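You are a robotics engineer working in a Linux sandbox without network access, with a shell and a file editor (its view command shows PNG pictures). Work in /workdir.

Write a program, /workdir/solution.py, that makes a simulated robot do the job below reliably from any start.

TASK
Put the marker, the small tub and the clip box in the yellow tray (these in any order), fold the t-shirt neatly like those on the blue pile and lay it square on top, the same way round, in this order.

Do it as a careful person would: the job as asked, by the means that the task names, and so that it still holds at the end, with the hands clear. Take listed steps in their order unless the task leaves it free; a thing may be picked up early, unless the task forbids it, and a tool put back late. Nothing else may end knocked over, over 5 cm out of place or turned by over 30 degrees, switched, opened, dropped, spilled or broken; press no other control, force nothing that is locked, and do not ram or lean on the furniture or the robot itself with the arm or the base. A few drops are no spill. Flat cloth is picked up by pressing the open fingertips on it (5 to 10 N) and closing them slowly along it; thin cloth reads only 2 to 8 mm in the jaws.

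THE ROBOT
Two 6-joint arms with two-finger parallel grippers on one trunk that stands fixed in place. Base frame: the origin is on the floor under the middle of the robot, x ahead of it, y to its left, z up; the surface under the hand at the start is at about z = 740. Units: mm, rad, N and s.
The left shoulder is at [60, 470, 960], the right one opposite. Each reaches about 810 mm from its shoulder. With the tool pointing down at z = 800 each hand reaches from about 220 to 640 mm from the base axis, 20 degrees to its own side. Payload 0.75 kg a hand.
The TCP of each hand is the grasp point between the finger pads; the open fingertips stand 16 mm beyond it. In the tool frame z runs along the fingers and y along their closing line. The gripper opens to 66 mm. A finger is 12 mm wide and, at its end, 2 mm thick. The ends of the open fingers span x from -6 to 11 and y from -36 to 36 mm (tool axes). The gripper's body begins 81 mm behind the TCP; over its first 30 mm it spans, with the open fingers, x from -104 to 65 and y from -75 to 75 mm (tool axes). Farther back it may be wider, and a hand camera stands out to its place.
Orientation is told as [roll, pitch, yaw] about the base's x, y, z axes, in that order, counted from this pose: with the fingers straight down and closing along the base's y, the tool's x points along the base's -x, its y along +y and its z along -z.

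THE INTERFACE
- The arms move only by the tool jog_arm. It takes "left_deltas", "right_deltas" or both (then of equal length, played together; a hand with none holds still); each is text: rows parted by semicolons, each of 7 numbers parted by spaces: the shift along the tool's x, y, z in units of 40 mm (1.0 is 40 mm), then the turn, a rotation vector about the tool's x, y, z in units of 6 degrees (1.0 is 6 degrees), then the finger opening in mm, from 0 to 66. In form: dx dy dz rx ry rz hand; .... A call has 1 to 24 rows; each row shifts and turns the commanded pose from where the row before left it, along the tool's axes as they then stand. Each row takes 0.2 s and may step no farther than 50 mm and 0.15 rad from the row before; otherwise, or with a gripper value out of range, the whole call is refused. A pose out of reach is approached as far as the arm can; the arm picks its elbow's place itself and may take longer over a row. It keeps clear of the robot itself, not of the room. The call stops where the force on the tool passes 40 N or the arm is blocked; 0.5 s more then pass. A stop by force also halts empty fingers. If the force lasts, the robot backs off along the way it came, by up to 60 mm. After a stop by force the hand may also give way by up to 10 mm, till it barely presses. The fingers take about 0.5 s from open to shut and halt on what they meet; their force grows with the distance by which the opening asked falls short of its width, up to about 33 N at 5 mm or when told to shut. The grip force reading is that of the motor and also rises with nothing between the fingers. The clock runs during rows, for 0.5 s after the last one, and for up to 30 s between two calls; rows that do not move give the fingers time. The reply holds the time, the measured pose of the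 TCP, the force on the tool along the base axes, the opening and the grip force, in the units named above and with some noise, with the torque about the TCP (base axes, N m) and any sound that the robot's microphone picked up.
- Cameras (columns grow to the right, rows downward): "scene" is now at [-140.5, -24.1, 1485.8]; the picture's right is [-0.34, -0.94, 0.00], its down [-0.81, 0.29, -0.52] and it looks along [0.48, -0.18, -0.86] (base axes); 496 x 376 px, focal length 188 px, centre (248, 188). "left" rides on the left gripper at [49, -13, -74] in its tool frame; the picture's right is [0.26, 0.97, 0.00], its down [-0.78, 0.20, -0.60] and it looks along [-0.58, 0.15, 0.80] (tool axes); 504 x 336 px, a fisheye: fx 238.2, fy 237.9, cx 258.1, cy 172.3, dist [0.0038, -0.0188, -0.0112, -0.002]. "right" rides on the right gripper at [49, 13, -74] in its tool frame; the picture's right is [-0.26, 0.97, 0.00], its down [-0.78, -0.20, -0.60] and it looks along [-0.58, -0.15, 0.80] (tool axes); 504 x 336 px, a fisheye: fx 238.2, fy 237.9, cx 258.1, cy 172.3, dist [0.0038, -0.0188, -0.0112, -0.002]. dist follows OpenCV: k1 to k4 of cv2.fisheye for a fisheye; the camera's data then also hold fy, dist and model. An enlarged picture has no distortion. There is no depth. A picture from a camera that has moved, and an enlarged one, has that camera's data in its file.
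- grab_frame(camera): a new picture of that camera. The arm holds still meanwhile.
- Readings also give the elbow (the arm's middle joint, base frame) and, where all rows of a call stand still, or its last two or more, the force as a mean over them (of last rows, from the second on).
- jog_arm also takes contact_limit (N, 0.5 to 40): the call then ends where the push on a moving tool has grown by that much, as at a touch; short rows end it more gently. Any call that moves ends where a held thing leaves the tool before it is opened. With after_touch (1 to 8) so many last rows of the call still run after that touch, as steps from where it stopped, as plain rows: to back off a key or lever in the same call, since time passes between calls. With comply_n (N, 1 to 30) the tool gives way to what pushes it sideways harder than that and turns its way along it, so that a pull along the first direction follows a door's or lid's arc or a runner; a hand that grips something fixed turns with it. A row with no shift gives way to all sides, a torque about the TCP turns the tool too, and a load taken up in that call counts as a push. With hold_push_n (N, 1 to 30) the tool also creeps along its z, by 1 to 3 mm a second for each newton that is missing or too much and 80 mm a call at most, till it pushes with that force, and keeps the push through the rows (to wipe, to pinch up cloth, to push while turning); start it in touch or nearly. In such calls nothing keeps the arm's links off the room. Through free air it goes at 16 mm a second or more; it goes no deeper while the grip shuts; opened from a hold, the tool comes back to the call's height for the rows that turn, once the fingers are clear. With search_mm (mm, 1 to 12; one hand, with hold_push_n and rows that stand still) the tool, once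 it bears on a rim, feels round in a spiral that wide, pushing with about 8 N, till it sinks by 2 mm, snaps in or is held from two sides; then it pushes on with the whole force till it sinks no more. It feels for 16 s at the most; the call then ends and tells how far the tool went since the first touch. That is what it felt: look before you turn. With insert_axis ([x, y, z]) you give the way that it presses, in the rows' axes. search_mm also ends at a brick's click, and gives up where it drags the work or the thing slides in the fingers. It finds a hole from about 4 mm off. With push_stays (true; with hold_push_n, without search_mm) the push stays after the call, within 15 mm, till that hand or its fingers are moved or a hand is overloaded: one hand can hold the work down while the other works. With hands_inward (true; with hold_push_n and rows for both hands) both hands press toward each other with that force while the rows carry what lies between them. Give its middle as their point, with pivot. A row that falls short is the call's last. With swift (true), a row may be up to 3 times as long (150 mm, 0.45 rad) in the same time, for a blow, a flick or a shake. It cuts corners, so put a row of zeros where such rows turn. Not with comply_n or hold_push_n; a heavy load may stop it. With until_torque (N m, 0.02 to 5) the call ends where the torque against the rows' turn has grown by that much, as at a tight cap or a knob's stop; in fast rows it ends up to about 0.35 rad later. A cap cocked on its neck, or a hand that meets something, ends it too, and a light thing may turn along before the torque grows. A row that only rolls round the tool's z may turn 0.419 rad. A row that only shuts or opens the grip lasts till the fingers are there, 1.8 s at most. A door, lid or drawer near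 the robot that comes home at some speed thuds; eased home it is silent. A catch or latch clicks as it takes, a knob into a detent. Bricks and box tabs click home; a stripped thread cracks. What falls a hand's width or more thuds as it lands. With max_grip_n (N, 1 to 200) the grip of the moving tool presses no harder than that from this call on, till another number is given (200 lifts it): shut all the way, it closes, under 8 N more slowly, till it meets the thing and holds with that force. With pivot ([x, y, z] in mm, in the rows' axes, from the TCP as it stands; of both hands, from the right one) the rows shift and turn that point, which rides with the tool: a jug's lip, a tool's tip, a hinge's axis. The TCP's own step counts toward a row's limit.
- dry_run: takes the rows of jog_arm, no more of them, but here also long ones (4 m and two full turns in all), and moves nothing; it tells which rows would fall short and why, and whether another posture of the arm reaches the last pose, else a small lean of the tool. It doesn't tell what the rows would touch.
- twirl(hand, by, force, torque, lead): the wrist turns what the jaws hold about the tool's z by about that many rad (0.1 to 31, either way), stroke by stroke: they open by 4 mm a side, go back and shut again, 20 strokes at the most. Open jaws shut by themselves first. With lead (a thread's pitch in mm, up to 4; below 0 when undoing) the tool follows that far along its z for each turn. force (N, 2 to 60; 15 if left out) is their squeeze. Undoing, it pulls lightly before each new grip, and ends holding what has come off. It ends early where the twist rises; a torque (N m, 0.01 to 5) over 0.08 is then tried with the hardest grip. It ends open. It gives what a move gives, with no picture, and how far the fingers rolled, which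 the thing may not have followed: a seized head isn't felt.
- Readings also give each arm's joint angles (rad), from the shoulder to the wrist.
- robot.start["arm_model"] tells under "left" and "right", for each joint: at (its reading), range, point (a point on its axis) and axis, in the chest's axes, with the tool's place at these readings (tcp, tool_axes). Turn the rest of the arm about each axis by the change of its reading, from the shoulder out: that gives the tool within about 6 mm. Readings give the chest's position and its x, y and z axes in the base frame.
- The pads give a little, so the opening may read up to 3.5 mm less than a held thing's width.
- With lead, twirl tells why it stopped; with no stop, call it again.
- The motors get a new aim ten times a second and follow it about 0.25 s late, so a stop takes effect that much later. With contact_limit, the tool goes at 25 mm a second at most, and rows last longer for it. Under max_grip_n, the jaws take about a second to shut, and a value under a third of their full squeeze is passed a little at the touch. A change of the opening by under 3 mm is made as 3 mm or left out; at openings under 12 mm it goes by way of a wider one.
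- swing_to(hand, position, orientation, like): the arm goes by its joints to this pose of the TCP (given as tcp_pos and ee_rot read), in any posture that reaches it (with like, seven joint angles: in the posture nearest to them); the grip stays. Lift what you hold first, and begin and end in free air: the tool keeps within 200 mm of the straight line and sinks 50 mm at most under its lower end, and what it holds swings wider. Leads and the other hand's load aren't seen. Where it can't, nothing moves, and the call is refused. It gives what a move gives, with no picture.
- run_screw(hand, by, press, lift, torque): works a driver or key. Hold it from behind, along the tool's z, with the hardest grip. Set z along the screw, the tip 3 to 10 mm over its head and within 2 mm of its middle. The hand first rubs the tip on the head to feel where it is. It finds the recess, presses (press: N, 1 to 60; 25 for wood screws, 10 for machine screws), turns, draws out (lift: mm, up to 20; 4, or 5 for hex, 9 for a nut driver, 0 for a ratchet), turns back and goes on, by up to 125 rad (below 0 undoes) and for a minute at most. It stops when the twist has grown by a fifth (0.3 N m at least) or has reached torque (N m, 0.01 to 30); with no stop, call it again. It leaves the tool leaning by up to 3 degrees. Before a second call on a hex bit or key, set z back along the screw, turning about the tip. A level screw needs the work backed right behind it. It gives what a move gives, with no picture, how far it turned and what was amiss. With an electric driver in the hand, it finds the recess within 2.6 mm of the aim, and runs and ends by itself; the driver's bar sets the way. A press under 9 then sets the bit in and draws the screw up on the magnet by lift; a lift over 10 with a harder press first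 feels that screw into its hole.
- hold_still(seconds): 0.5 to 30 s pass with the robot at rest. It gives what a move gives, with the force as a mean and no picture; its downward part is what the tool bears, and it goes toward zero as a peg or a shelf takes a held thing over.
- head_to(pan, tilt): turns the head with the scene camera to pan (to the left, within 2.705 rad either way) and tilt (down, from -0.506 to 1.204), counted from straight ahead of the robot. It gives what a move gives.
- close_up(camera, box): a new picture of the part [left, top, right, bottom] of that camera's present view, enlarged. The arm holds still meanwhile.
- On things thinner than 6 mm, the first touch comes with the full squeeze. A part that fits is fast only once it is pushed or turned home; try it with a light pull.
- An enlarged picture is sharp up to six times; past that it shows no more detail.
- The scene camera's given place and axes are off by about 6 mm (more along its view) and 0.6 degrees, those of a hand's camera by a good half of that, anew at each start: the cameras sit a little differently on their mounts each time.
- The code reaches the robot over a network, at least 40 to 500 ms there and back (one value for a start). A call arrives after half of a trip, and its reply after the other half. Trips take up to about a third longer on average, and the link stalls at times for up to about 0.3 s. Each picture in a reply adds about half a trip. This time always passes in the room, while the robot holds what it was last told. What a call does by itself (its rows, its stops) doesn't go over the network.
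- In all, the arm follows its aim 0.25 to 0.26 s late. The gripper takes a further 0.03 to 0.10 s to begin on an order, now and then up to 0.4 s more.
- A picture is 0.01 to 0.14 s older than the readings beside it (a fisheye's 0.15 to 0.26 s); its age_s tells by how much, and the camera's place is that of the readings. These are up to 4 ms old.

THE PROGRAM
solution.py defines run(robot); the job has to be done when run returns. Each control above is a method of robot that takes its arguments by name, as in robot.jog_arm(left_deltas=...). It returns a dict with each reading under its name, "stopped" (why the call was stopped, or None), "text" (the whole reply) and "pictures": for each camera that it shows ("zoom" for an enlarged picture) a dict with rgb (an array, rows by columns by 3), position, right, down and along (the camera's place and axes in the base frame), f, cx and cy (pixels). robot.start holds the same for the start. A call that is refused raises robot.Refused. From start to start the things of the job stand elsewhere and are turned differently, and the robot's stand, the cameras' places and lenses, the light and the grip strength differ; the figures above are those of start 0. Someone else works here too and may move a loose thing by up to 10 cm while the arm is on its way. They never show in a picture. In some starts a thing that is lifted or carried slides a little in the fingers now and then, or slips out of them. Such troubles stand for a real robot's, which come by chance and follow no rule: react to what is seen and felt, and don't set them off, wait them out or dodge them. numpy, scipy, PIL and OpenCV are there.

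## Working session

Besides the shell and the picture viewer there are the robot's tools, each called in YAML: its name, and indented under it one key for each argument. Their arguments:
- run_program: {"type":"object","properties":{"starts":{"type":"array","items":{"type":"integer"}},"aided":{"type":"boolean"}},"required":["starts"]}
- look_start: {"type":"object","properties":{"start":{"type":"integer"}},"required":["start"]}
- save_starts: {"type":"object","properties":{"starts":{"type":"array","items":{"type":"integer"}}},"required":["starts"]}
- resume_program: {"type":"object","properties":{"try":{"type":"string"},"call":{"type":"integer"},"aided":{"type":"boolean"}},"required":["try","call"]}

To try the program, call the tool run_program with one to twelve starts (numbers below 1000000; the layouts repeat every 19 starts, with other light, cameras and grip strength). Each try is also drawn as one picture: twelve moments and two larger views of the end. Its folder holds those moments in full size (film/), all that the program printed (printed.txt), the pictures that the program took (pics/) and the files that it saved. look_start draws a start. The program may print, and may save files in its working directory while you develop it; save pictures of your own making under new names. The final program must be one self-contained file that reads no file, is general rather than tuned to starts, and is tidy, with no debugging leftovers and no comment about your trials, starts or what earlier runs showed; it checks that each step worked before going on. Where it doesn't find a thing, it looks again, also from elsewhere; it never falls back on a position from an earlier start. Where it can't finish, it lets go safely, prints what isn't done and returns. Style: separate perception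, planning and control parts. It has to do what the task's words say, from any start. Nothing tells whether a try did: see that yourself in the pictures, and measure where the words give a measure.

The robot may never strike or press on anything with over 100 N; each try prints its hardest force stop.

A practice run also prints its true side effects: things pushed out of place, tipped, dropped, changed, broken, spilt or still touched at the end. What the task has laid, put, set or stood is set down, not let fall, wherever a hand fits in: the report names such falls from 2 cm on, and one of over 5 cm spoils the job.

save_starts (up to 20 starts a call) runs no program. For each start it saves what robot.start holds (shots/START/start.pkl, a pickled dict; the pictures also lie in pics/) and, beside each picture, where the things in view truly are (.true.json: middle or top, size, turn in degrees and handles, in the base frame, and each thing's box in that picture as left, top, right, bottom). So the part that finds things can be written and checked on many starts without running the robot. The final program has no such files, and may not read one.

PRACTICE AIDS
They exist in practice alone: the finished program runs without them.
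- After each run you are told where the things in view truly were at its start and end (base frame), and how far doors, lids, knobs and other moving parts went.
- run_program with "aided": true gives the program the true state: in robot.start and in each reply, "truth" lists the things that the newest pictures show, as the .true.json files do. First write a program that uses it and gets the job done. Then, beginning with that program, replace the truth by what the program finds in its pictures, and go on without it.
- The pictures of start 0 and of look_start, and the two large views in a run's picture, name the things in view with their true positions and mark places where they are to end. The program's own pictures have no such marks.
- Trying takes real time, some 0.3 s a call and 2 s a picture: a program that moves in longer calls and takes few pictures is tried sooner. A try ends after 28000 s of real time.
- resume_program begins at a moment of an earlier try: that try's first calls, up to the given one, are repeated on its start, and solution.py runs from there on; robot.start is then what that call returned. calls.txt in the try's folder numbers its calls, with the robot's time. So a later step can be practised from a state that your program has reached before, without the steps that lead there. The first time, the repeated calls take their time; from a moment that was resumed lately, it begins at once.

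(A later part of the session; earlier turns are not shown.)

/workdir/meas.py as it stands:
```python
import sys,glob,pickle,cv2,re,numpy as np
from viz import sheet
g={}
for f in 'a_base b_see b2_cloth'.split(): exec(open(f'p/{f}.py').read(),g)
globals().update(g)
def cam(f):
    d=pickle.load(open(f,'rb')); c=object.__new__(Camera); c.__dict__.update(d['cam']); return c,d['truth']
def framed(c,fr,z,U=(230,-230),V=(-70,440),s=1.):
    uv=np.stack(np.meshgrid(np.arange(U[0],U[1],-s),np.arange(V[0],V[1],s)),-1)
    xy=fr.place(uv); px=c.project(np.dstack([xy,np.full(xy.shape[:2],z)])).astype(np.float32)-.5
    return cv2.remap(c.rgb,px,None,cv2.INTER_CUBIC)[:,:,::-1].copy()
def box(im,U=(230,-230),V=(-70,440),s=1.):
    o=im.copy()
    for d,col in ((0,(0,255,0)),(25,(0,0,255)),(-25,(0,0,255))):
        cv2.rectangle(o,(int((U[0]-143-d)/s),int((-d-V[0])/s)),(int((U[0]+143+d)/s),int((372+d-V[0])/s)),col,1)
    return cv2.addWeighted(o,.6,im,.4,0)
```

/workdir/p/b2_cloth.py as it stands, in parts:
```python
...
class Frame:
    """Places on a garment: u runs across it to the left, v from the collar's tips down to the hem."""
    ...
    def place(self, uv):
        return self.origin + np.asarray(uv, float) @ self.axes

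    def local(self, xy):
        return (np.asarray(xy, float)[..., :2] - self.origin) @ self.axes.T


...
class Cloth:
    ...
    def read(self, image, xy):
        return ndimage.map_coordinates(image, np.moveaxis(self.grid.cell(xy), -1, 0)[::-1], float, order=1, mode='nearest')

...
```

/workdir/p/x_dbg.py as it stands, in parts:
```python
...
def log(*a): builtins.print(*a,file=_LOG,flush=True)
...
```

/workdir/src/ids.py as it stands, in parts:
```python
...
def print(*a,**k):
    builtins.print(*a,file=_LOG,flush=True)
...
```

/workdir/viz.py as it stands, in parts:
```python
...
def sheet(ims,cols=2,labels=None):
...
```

View /workdir/tmp/a.png

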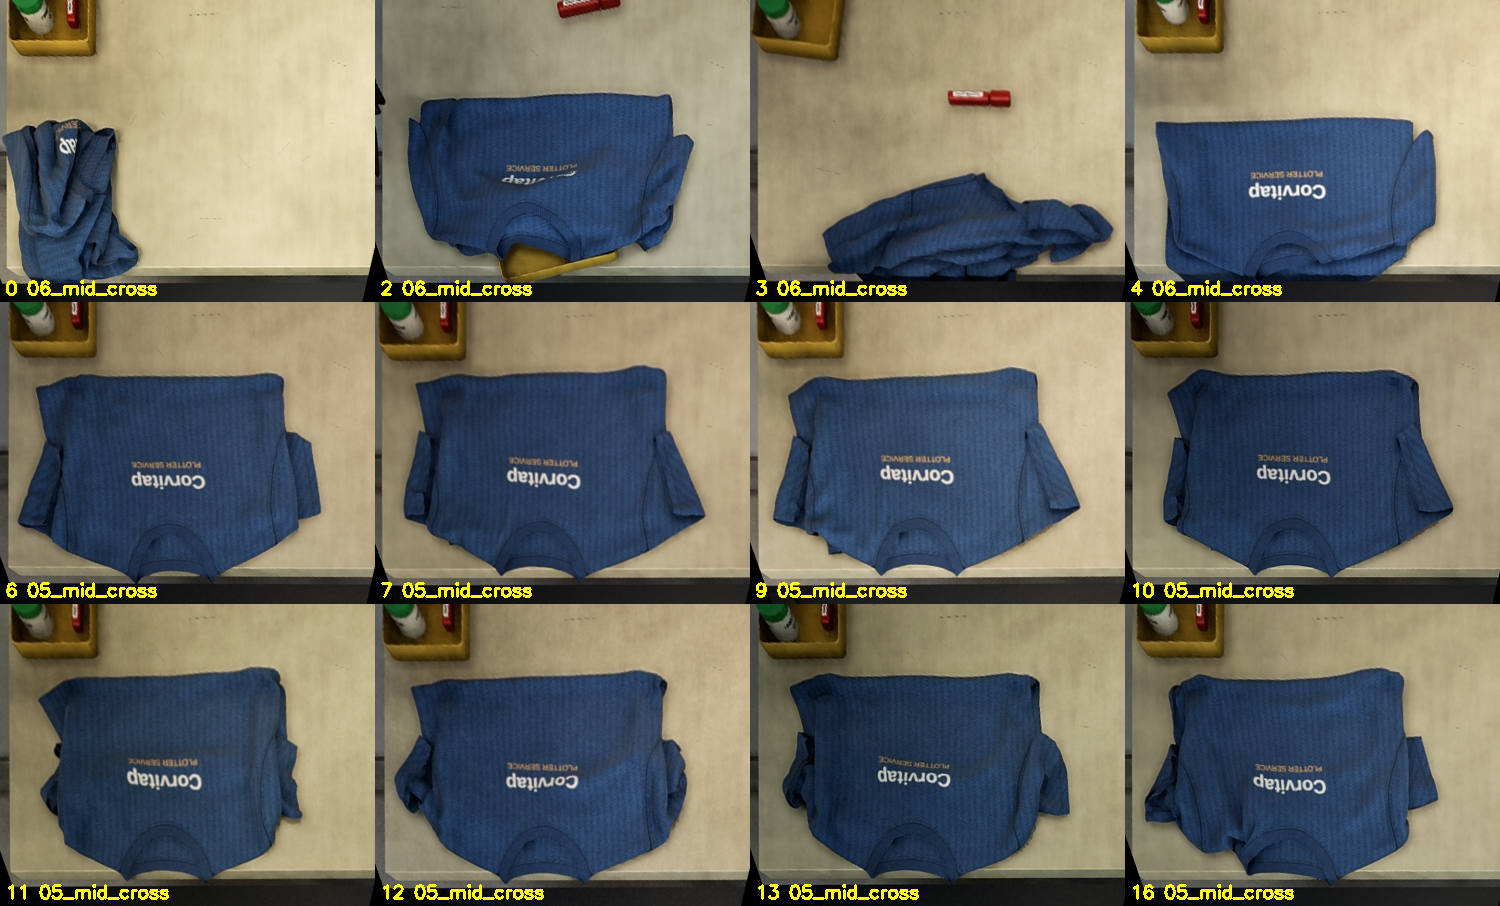

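View /workdir/tmp/b.png

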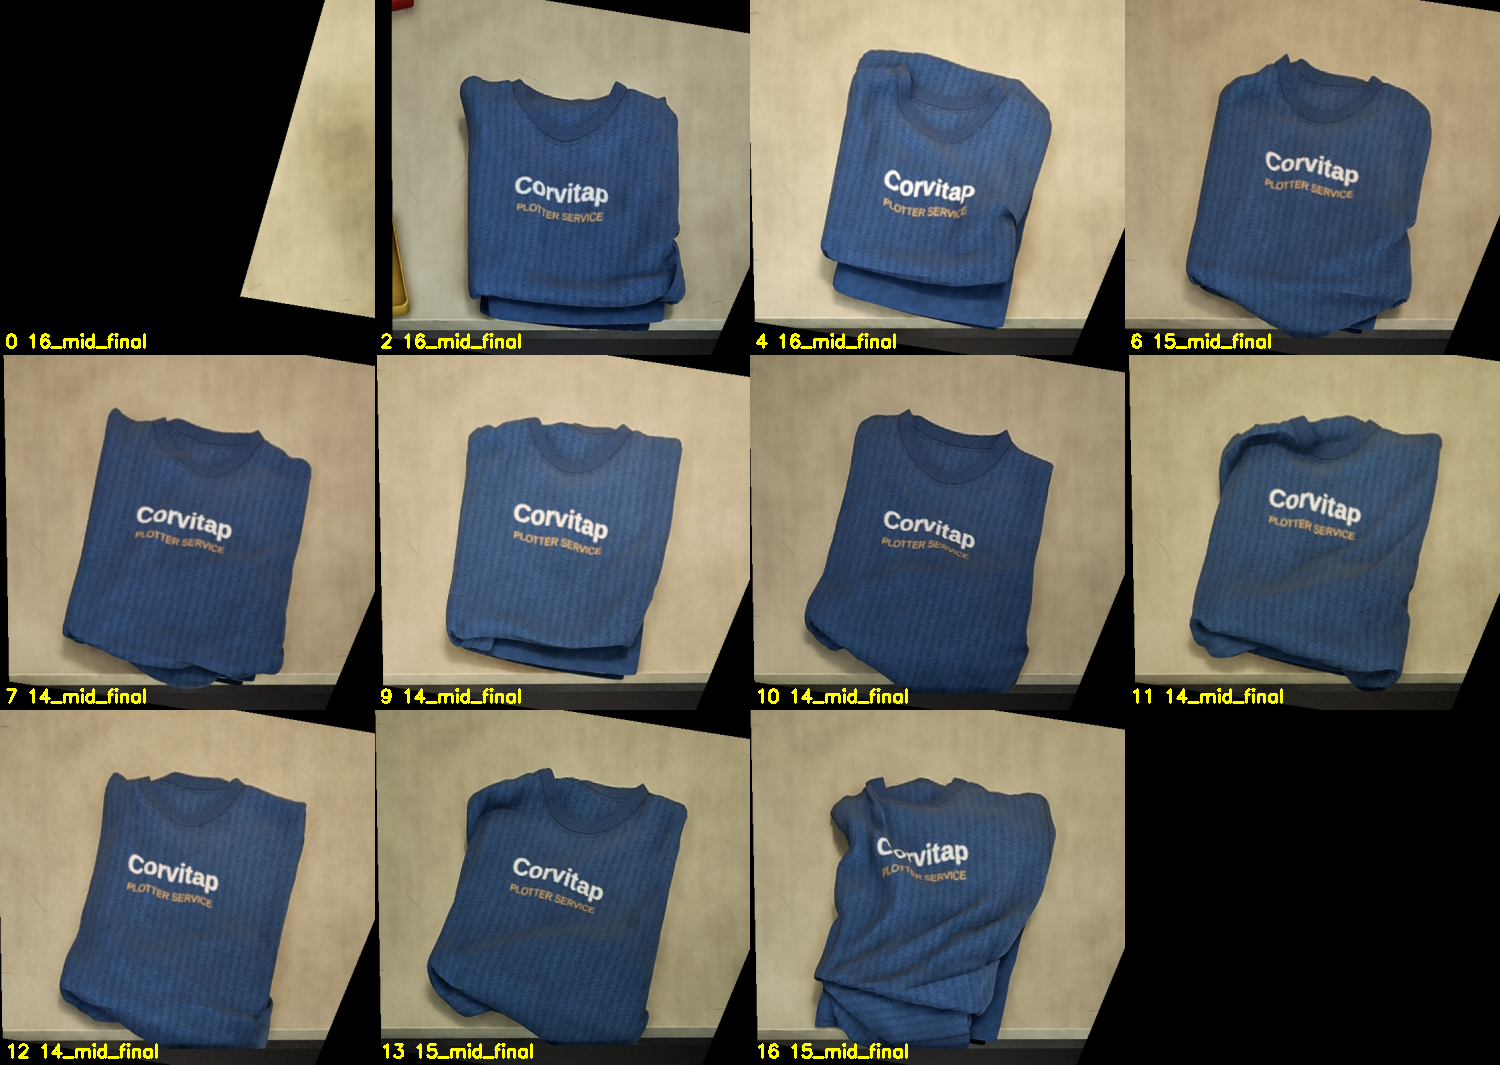

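```bash
cd /workdir; cat > tmp/m19.py <<'E'
import sys; sys.path.insert(0,'.')
from meas import *
ims=[];lab=[]
for s in (6,7,9,10,11,12,13,16):
    d=f'runs/019_start{s}'
    c,T=cam(glob.glob(d+'/*zoom_cross.pkl')[0]); t=[t for t in T if t['name']=='work t-shirt'][0]
    print(s,{k:v for k,v in t.items() if k in('own_corners','neck','top_z','top_edge')})
    L=open(d+'/log.txt').read().split('\n'); i=[k for k,l in enumerate(L) if l.startswith('FOLD')][0]; print(L[i])
    i=[k for k,l in enumerate(L) if l.startswith('## both')][0]
    for l in L[i:]:
        if 'hold_push' in l and 'n=2' in l: print('   ',re.findall(r'[RL]\[[^\]]*\]|w[0-9.]+',l))
    if s<11:
        ims.append(framed(c,Frame((224,235),180),745,(330,-330),(-30,420),660/375*.5)); lab.append(str(s))
cv2.imwrite('tmp/a.png',sheet(ims,2,lab))
ims=[];lab=[]
for s in (2,6,7,9,10,12):
    d=f'runs/019_start{s}'
    c,T=cam(glob.glob(d+'/*zoom_final.pkl')[0]); p=max([t for t in T if t['name'].startswith('folded')],key=lambda t:t['centre'][2])
    t=[t for t in T if t['name']=='work t-shirt'][0]
    fr=Frame(p['centre'][:2],p['yaw']+90); fr=Frame(fr.place((0,-186)),fr.angle)
    print(s,'top',t['top_z']-779,fr.local(t['corners']).round().tolist(),fr.local(t['own_corners']).round().tolist())
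    ims.append(box(framed(c,fr,790))); lab.append(str(s))
cv2.imwrite('tmp/b.png',sheet(ims,3,lab))
E
python3 tmp/m19.py
```

```text
6 {'top_z': 772.0, 'own_corners': [[355.0, 42.0, 741.0], [336.0, 361.0, 743.0], [324.0, 496.0, 754.0], [346.0, -31.0, 743.0]], 'neck': [243.0, 231.0, 742.0]}
FOLD [[100, 390], [120, 390], [140, 390], [160, 392], [180, 395]]
    ['R[318. 105. 746.]', 'w6.1', 'L[595.  91. 743.]', 'w7.0']
7 {'top_z': 775.0, 'own_corners': [[344.0, 35.0, 741.0], [298.0, 391.0, 742.0], [350.0, 481.0, 753.0], [344.0, -40.0, 758.0]], 'neck': [254.0, 241.0, 742.0]}
FOLD [[100, 396], [120, 398], [140, 400], [160, 405], [180, 410]]
    ['R[328. 108. 746.]', 'w4.2', 'L[610.  95. 744.]', 'w5.6']
9 {'top_z': 781.0, 'own_corners': [[333.0, -1.0, 742.0], [286.0, 376.0, 741.0], [340.0, 496.0, 754.0], [355.0, -44.0, 756.0]], 'neck': [258.0, 236.0, 742.0]}
FOLD [[100, 391], [120, 393], [140, 398], [160, 403], [180, 407]]
    ['R[325. 107. 738.]', 'w6.4', 'L[604.  91. 745.]', 'w5.3']
10 {'top_z': 774.0, 'own_corners': [[338.0, -30.0, 741.0], [304.0, 370.0, 748.0], [337.0, 469.0, 752.0], [349.0, -30.0, 759.0]], 'neck': [256.0, 236.0, 742.0]}
FOLD [[100, 399], [120, 399], [140, 400], [160, 402], [180, 402]]
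    ['R[329. 106. 750.]', 'w8.1', 'L[604.  98. 744.]', 'w3.3']
    ['L[606.  96. 744.]', 'w8.1']
11 {'top_z': 784.0, 'own_corners': [[426.0, 22.0, 742.0], [371.0, 388.0, 742.0], [377.0, 438.0, 743.0], [340.0, 4.0, 757.0]], 'neck': [249.0, 243.0, 742.0]}
FOLD [[100, 400], [120, 402], [140, 404], [160, 410], [180, 409]]
    ['R[330. 104. 739.]', 'w3.3', 'L[607.  98. 744.]', 'w6.6']
    ['R[333. 104. 740.]', 'w4.8']
12 {'top_z': 779.0, 'own_corners': [[412.0, 29.0, 747.0], [352.0, 373.0, 741.0], [374.0, 474.0, 746.0], [433.0, -33.0, 741.0]], 'neck': [247.0, 237.0, 742.0]}
FOLD [[100, 397], [120, 398], [140, 400], [160, 402], [180, 405]]
    ['R[330. 107. 743.]', 'w3.7', 'L[609.  91. 743.]', 'w6.9']
    ['R[322. 106. 743.]', 'w4.4']
13 {'top_z': 787.0, 'own_corners': [[396.0, -4.0, 742.0], [342.0, 396.0, 742.0], [376.0, 456.0, 749.0], [350.0, -25.0, 748.0]], 'neck': [248.0, 250.0, 742.0]}
FOLD [[100, 391], [120, 392], [140, 396], [160, 398], [180, 399]]
    ['R[315. 105. 742.]', 'w3.4', 'L[602.  93. 743.]', 'w3.2']
    ['R[320. 103. 742.]', 'w7.4', 'L[602.  92. 743.]', 'w6.9']
16 {'top_z': 781.0, 'own_corners': [[401.0, 44.0, 746.0], [364.0, 383.0, 742.0], [337.0, 484.0, 755.0], [393.0, -10.0, 741.0]], 'neck': [245.0, 242.0, 742.0]}
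FOLD [[100, 398], [120, 404], [140, 408], [160, 410], [180, 406]]
    ['R[330. 108. 745.]', 'w3.6', 'L[612.  90. 740.]', 'w0.0']
    ['R[335. 109. 745.]', 'w4.9', 'L[623.  92. 744.]', 'w0.0']
    ['R[335. 109. 745.]', 'w4.9', 'L[617.  94. 741.]', 'w3.6']
2 top 44.0 [[156.0, 338.0], [-154.0, 338.0], [-127.0, 33.0], [182.0, 32.0]] [[91.0, 11.0], [-81.0, 46.0], [-17.0, 178.0], [-3.0, 94.0]]
6 top 49.0 [[-174.0, 313.0], [-141.0, 16.0], [172.0, 39.0], [154.0, 359.0]] [[88.0, 93.0], [16.0, 142.0], [15.0, 131.0], [6.0, 123.0]]
7 top 38.0 [[-160.0, 353.0], [-145.0, 45.0], [170.0, 19.0], [161.0, 367.0]] [[37.0, 103.0], [4.0, 146.0], [16.0, 153.0], [-26.0, 117.0]]
9 top 45.0 [[-113.0, 340.0], [-147.0, 24.0], [164.0, 34.0], [146.0, 365.0]] [[68.0, 77.0], [-93.0, 31.0], [25.0, 138.0], [-7.0, 117.0]]
10 top 45.0 [[-100.0, 424.0], [-142.0, 56.0], [159.0, 21.0], [184.0, 347.0]] [[-55.0, 326.0], [21.0, 323.0], [28.0, 183.0], [-24.0, 146.0]]
12 top 33.0 [[-152.0, 391.0], [-125.0, 24.0], [173.0, 15.0], [161.0, 378.0]] [[-83.0, 374.0], [-19.0, 353.0], [23.0, 117.0], [-10.0, 113.0]]
```

View /workdir/tmp/a.png

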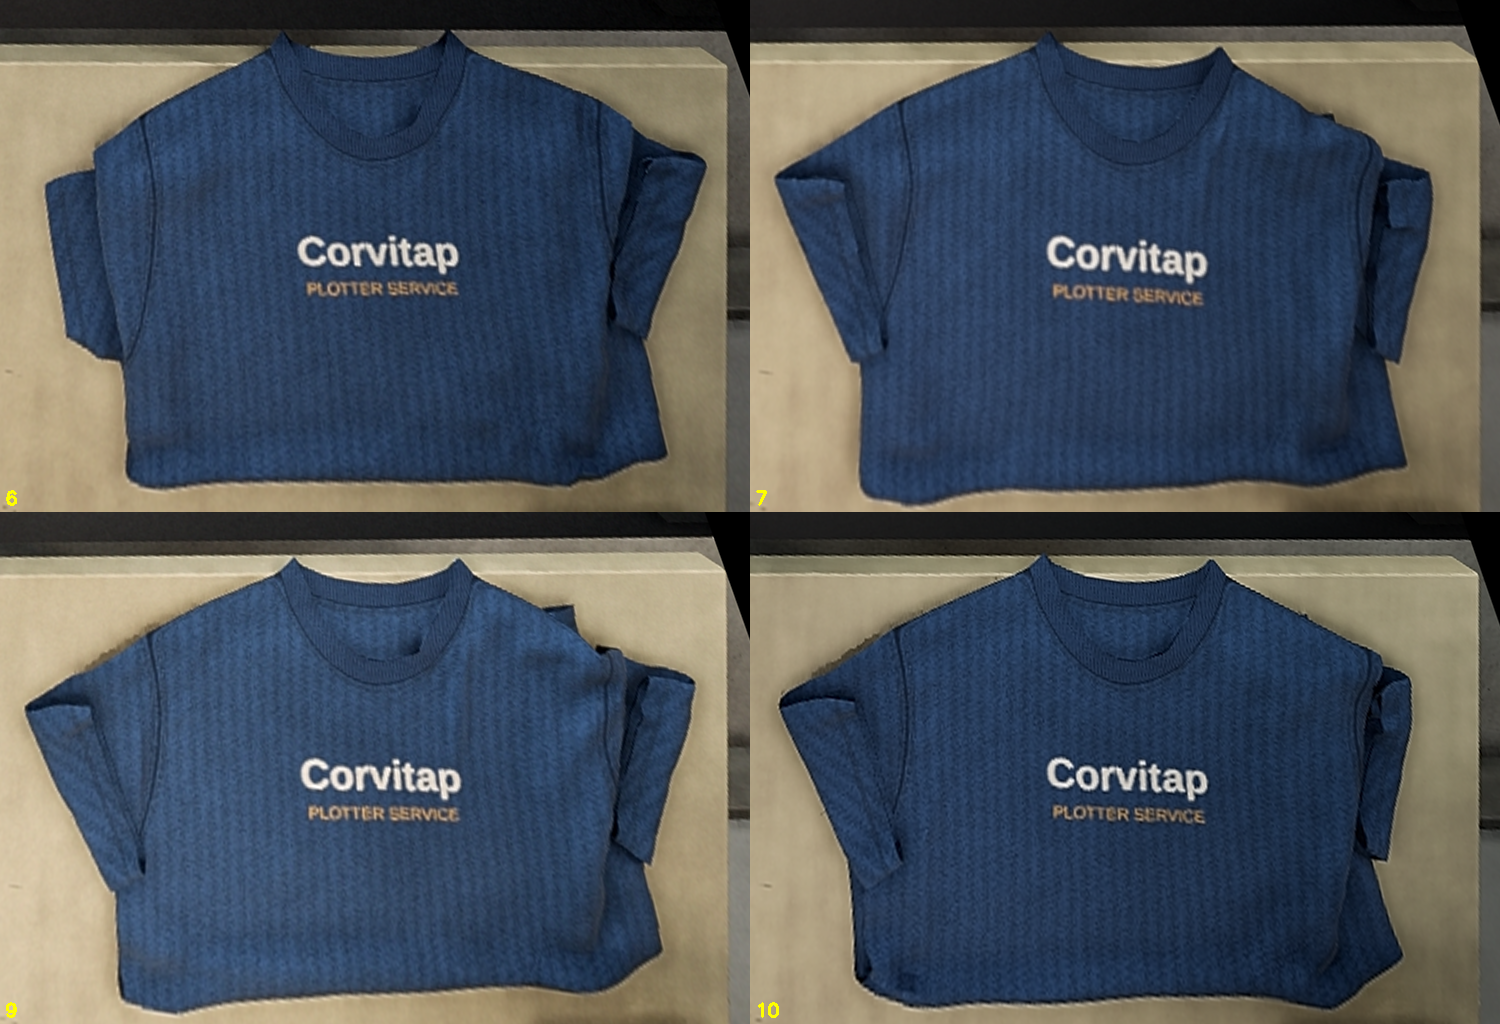

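View /workdir/tmp/b.png

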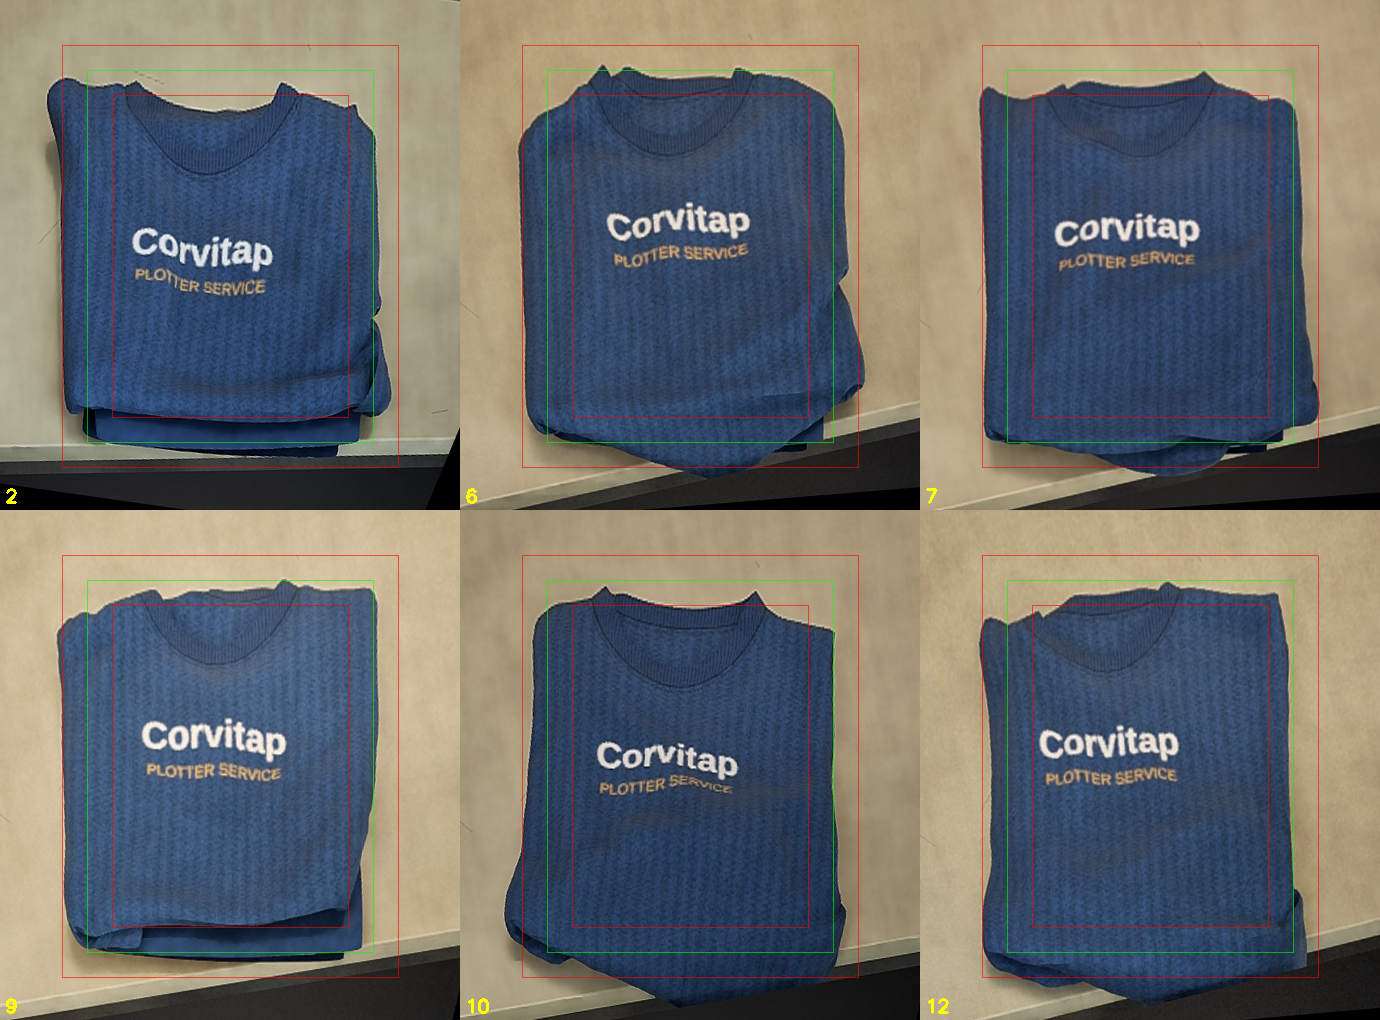

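```bash
cd /workdir; python3 ms.py 019 top_B1,mhang,mid_both,m1[01]_hang,rev,laid 6 tmp/a.png 7,9; python3 ms.py 019 top_B1,mhang,both,rev,laid 5 tmp/a.png 6,7,9,10; head -40 runs/019_start3/log.txt | cut -c1-170; echo; sed -n 28,60p runs/019_start2/log.txt | cut -c1-220
```

```text
  #9 t=10.2 r=11 n=5 {'swift': True} L[345. 403. 982.] e[-5.  3. -3.] a[0. 1. 0.] F[-4.  0. -2.] w66.0 R[ 347. -403.  982.] e[-3. -3. -3.] a[-0.  1. -0.] F[-4. -2. -2.] w
  #10 t=11.2 r=12 n=2 {} L[346. 403. 982.] e[-4.  3. -3.] a[0. 1. 0.] F[-3.  1. -2.] w66.0 R[ 348. -402.  982.] e[-2. -2. -3.] a[-0.  1. -0.] F[-4. -1. -2.] w66.0 
  #13 t=12.8 r=16 n=3 {'swift': True} L[548. 303. 983.] e[-2.  3. -2.] a[ 0.  1. -0.] F[-6.  2. -2.] w66.0 R[ 547. -303.  982.] e[-3. -3. -3.] a[-0.  1.  0.] F[-7. -2. -2
  #14 t=13.9 r=17 n=2 {} L[549. 301. 982.] e[-1.  1. -3.] a[0. 1. 0.] F[-8.  3. -3.] w66.0 R[ 550. -302.  982.] e[ 0. -2. -3.] a[-0.  1.  0.] F[-10.  -4.  -3.] w66.0 
  #17 t=16.0 r=20 n=5 {'swift': True} L[549. 302. 982.] e[-1.  2. -3.] a[0. 1. 0.] F[-6.  2. -2.] w66.0 R[ 549. -302.  981.] e[-1. -2. -4.] a[-1.  1. -1.] F[-6. -4. -2.] 
  #18 t=17.1 r=21 n=2 {} L[549. 301. 982.] e[-1.  1. -3.] a[0. 1. 0.] F[-6.  2. -2.] w66.0 R[ 549. -302.  981.] e[-1. -2. -4.] a[-1.  1. -1.] F[-6. -2. -1.] w66.0 
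  #21 t=18.5 r=24 n=2 {'swift': True} L[571. 171. 964.] e[  1.   1. -21.] a[ 2.  3. -0.] F[ 8. -4.  2.] w66.0 R[ 572. -172.  962.] e[  2.  -2. -23.] a[-1.  3.  0.] F[8. 6
  #22 t=19.5 r=25 n=2 {} L[571. 171. 964.] e[  1.   1. -21.] a[1. 3. 0.] F[ 8. -4.  1.] w66.0 R[ 572. -172.  962.] e[  2.  -2. -23.] a[-1.  2.  0.] F[7. 4. 2.] w66.0 
  #25 t=21.3 r=28 n=4 {'swift': True} L[336. 150. 972.] e[  6.   0. -13.] a[ 2.  1. -0.] F[ 4. -5.  0.] w66.0 R[ 335. -150.  971.] e[  5.  -0. -14.] a[-1.  1.  0.] F[4. 6
  #26 t=22.3 r=29 n=2 {} L[332. 150. 973.] e[  2.   0. -12.] a[ 2.  1. -0.] F[ 5. -4.  1.] w66.0 R[ 334. -151.  971.] e[  4.  -1. -14.] a[-1.  1.  0.] F[4. 4. 1.] w66.0 
  #29 t=23.9 r=33 n=3 {'swift': True} L[446. 298. 938.] e[-4. -2. -2.] a[ 0.  1. -1.] F[-5.  3. -1.] w66.0 R[ 446. -299.  938.] e[-4.  1. -2.] a[0. 1. 1.] F[-6. -3. -2.] 
  #30 t=24.9 r=34 n=2 {} L[447. 299. 938.] e[-3. -1. -2.] a[ 0.  1. -1.] F[-6.  3. -0.] w66.0 R[ 447. -300.  937.] e[-3. -0. -3.] a[-0.  1.  0.] F[-7. -4. -2.] w66.0 
  #33 t=26.6 r=37 n=3 {'swift': True} L[648. 400. 963.] e[-2. -0. -2.] a[0. 2. 0.] F[-7. -0. -0.] w66.0 R[ 646. -400.  961.] e[-4. -0. -4.] a[-0.  1. -0.] F[-8.  1. -1.] 
  #34 t=27.7 r=38 n=2 {} L[649. 399. 964.] e[-1. -1. -1.] a[0. 1. 0.] F[-4.  0. -0.] w66.0 R[ 647. -400.  961.] e[-3. -0. -4.] a[-0.  1. -0.] F[-7. -1. -2.] w66.0 
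  #37 t=35.3 r=54 n=3 {'swift': True} L[347. 478. 972.] e[ 7. -2. -8.] a[-1.  1. -0.] F[3. 1. 0.] w66.0 R[ 346. -480.  974.] e[ 6.  0. -6.] a[0. 1. 0.] F[ 4. -1.  1.] w66
cal True 53.53831601142883
PILE [([594.0, -725.0, 769.0], -80.0), ([608.0, -709.0, 749.0], -83.0)]
  #41 t=37.0 r=56 n=3 {'swift': True} L[488. 243. 897.] e[-6.  4. -3.] a[1. 1. 0.] F[-4.  2. -2.] w66.0 
  #42 t=38.0 r=57 n=2 {} L[492. 241. 807.] e[-2.  2.  2.] a[0. 0. 0.] F[ 1. -0.  1.] w66.0 
  #44 t=39.4 r=59 n=3 {} L[493. 241. 757.] e[-1.  2.  1.] a[0. 0. 0.] F[ 2. -1.  1.] w66.0 
  #45 t=41.4 r=61 n=1 {'max_grip_n': 15} L[493. 241. 755.] e[-1.  2. -1.] a[0. 0. 0.] F[-1.  0.  4.] w48.6 
  #46 t=43.6 r=63 n=8 {} L[371. 293. 779.] e[-0.  0.  1.] a[ 0.  0. -0.] F[ 1. -0. -0.] w48.6 
  #47 t=45.6 r=66 n=7 {'contact_limit': 4} L[372. 293. 759.] e[0. 0. 0.] a[-0. -0. -0.] F[ 2. -0.  4.] w48.6 stopped in row 7 (left hand): the force on the tool changed b
  #48 t=46.8 r=67 n=2 {} L[371. 294. 759.] e[-1.  1. -0.] a[0. 0. 0.] F[-1.  0.  0.] w62.6 
  #49 t=49.2 r=69 n=9 {} L[299. 516. 944.] e[-1. -4. -6.] a[-1.  1. -0.] F[ 2.  0. -2.] w62.6 
  #51 t=51.2 r=71 n=5 {'swift': True} L[496. 132. 908.] e[-1.  6.  8.] a[1. 0. 1.] F[-7.  5. -1.] w65.6 
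  #52 t=52.2 r=72 n=2 {} L[499. 129. 816.] e[ 2.  3. 11.] a[ 0. -0.  0.] F[ 1. -0.  0.] w65.6 
  #53 t=53.0 r=72 n=1 {} L[497. 126. 804.] e[ 0. -0. -1.] a[ 0. -0. -0.] F[ 1. -1.  1.] w65.6 
  #55 t=54.6 r=75 n=3 {} L[497. 125. 744.] e[-0. -1. -2.] a[ 0. -0. -0.] F[1. 0. 2.] w65.6 
  #56 t=56.6 r=76 n=1 {'max_grip_n': 15} L[496. 126. 742.] e[-1. -0. -4.] a[ 0. -0. -0.] F[-4.  2.  3.] w43.9 
  #57 t=59.2 r=79 n=10 {} L[371. 184. 767.] e[-0. -4. -1.] a[-0. -0. -0.] F[0. 0. 0.] w43.9 
  #58 t=60.0 r=80 n=1 {} L[369. 187. 763.] e[-2. -1. -5.] a[ 0.  0. -0.] F[ 1. -2.  2.] w43.9 
  #59 t=60.9 r=81 n=1 {} L[368. 190. 763.] e[-3.  2. -5.] a[ 0.  0. -0.] F[-1.  0. -1.] w43.9 
  #60 t=63.1 r=84 n=7 {'contact_limit': 4} L[372. 188. 745.] e[0. 0. 0.] a[-0. -0.  0.] F[-0. -0.  2.] w43.9 stopped in row 7 (left hand): the force on the tool changed b
  #61 t=64.3 r=84 n=2 {} L[372. 188. 745.] e[0. 0. 0.] a[-0. -0.  0.] F[ 0. -1. -0.] w58.0 
  #62 t=67.3 r=86 n=12 {} L[298. 518. 943.] e[-2. -2. -7.] a[-1.  0. -0.] F[ 1.  0. -2.] w58.0 
  #64 t=69.8 r=88 n=5 {'swift': True} L[568. 121. 909.] e[-1.  4.  9.] a[-0.  0. -0.] F[-3.  1.  0.] w44.9 
  #65 t=70.8 r=89 n=2 {} L[568. 118. 816.] e[-1.  1. 11.] a[-0.  0. -0.] F[ 2. -2.  0.] w44.9 
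  #66 t=71.6 r=90 n=1 {} L[570. 116. 805.] e[ 1. -1. -0.] a[-0. -1.  0.] F[ 3. -2.  1.] w44.9 
  #68 t=73.2 r=91 n=4 {} L[566. 118. 758.] e[-3.  1. 14.] a[ 0. -0.  0.] F[-8.  5.  1.] w44.9  ('left hand out of reach, approached as far as the arm can', 'row 4 (row 4:

  #52 t=55.6 r=79 n=10 {} L[304. 517. 947.] e[ 4. -3. -3.] a[-1. -0. -0.] F[5. 1. 1.] w63.0 
  #54 t=57.7 r=81 n=5 {'swift': True} L[514. 142. 898.] e[-4.  6. -2.] a[-0.  0.  1.] F[-8.  5. -1.] w65.8 
  #55 t=58.8 r=82 n=2 {} L[521. 138. 814.] e[3. 2. 9.] a[-0. -0.  0.] F[ 2. -2.  1.] w65.8 
  #56 t=59.7 r=83 n=1 {} L[518. 138. 805.] e[0. 2. 0.] a[0. 0. 0.] F[ 0. -1.  0.] w65.8 
  #58 t=61.3 r=85 n=3 {} L[516. 135. 747.] e[-2. -1.  1.] a[ 0.  0. -0.] F[-2.  1.  1.] w65.8 
  #59 t=63.4 r=86 n=1 {'max_grip_n': 15} L[517. 133. 746.] e[-1. -3.  0.] a[ 0. -0. -0.] F[-0.  0.  5.] w44.0 
  #60 t=65.7 r=89 n=8 {} L[377. 108. 772.] e[-0. -6.  4.] a[ 0. -0. -0.] F[ 2. -2.  2.] w44.0 
  #61 t=66.7 r=90 n=1 {} L[376. 114. 765.] e[-2. -1. -3.] a[ 0. -0. -0.] F[ 2. -1.  1.] w44.0 
  #62 t=67.5 r=91 n=1 {} L[376. 117. 762.] e[-2.  3. -6.] a[0. 0. 0.] F[ 3. -2. -1.] w44.0 
  #63 t=69.5 r=93 n=7 {'contact_limit': 4} L[379. 116. 750.] e[0. 0. 0.] a[-1. -0.  0.] F[ 0. -1.  4.] w44.0 stopped in row 6 (left hand): the force on the tool changed by as much as was asked; the commanded pose now lie
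  #64 t=70.8 r=94 n=2 {} L[379. 116. 750.] e[-0.  0.  0.] a[-1. -0.  0.] F[ 2. -2. -0.] w58.0 
  #65 t=73.9 r=96 n=12 {} L[298. 516. 941.] e[-2. -4. -9.] a[-2.  0. -0.] F[ 2.  0. -2.] w58.0 
  #67 t=76.2 r=99 n=6 {'swift': True} L[654. 173. 910.] e[-6.  3. 10.] a[-0.  0.  1.] F[-9.  1. -0.] w44.8 
  #68 t=77.4 r=100 n=2 {} L[658. 171. 815.] e[-2.  1. 10.] a[-1. -0.  0.] F[-6.  1.  2.] w44.8 
  #69 t=78.2 r=101 n=1 {} L[661. 171. 804.] e[ 1.  1. -1.] a[-0.  0.  0.] F[-10.   4.   1.] w44.8 
MOVED marker [660. 170.] {'name': 'marker', 'centre': [716.0, 156.0, 750.0], 'size': [120.0, 20.0, 20.0], 'yaw': -77.0, 'tilt': 0, 'foot_top_z': [740.0, 760.0]}
  #71 t=80.4 r=104 n=6 {} L[717. 155. 813.] e[ 1. -1.  8.] a[ 0. -0. -0.] F[ 3. -1.  1.] w44.8 
  #72 t=81.3 r=105 n=1 {} L[718. 156. 808.] e[ 2. -0.  3.] a[-0. -0.  0.] F[2. 0. 1.] w44.8 
  #73 t=82.2 r=105 n=1 {} L[716. 156. 803.] e[ 0. -0. -2.] a[-0.  0.  0.] F[ 3. -1.  1.] w44.8 
MOVED marker [716. 156.] {'name': 'marker', 'centre': [748.0, 147.0, 750.0], 'size': [120.0, 20.0, 20.0], 'yaw': -78.0, 'tilt': 0, 'foot_top_z': [740.0, 760.0]}
  #75 t=83.5 r=107 n=1 {} L[724. 154. 798.] e[-24.   7.  -7.] a[1. 3. 0.] F[-10.   2.   3.] w44.8  ('left hand out of reach, approached as far as the arm can', 'row 1 (row 1: joint 2 at its end (1 is at the shoulder); sh
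  #76 t=84.3 r=108 n=1 {} L[724. 154. 799.] e[-24.   7.  -6.] a[1. 3. 0.] F[-6.  2.  3.] w44.8  ('left hand out of reach, approached as far as the arm can', 'row 1 (row 1: joint 2 at its end (1 is at the shoulder); short
  #77 t=85.2 r=109 n=1 {} L[727. 153. 805.] e[-21.   6.  -0.] a[1. 1. 0.] F[-8.  2.  2.] w44.8 
  #79 t=86.4 r=111 n=6 {} L[727. 152. 805.] e[-21.   5.  61.] a[-13. -24.   9.] F[-7.  2.  3.] w44.8  ('left hand out of reach, approached as far as the arm can', 'row 1 (row 1: joint 2 at its end (1 is at the shoulder);
  #80 t=89.1 r=113 n=1 {'max_grip_n': 15} L[729. 152. 809.] e[-19.   5.  65.] a[-14. -24.   9.] F[-2.  0.  2.] w0.0 
  #83 t=92.8 r=117 n=49 {} L[737. 127. 852.] e[419. -37.  86.] a[-73. -49.  13.] F[-8.  3.  3.] w0.0 
  #84 t=93.9 r=118 n=2 {} L[695.  99. 790.] e[377. -65.  24.] a[-68. -42.  11.] F[ 7. -2. -5.] w0.0 
  #85 t=94.8 r=118 n=1 {} L[691. 101. 787.] e[373. -63.  21.] a[-68. -42.  11.] F[ 8. -4. -4.] w0.0 
  #86 t=96.2 r=120 n=7 {'contact_limit': 4} L[696.  99. 794.] e[0. 0. 0.] a[-68. -42.  11.] F[ 4. -2. -1.] w0.0 stopped in row 3 (left hand): the force on the tool changed by as much as was asked; the commanded pose now 
  #87 t=97.7 r=121 n=2 {} L[695.  99. 794.] e[-0. -0. -0.] a[-68. -42.  11.] F[-1.  1.  0.] w14.0 
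  #88 t=99.4 r=123 n=18 {} L[595.  74. 761.] e[ 295. -446. -189.] a[-29. -67. -60.] F[24.  6. 29.] w14.0  ('left hand out of reach, approached as far as the arm can', 'row 5 (row 5: joint 6 at its end (1 is at the should
  #89 t=101.0 r=124 n=7 {} L[595.  72. 762.] e[0. 0. 0.] a[0. 0. 0.] F[-1. -3.  3.] w30.0 stopped in row 2 (left hand): the arm was blocked (hand on something outside); the commanded pose is now the measured one ('left h
  #90 t=104.7 r=128 n=15 {} L[366. 267. 747.] e[ 2. -2. -3.] a[-1. -0.  1.] F[ 4. -1. -3.] w30.0 
```

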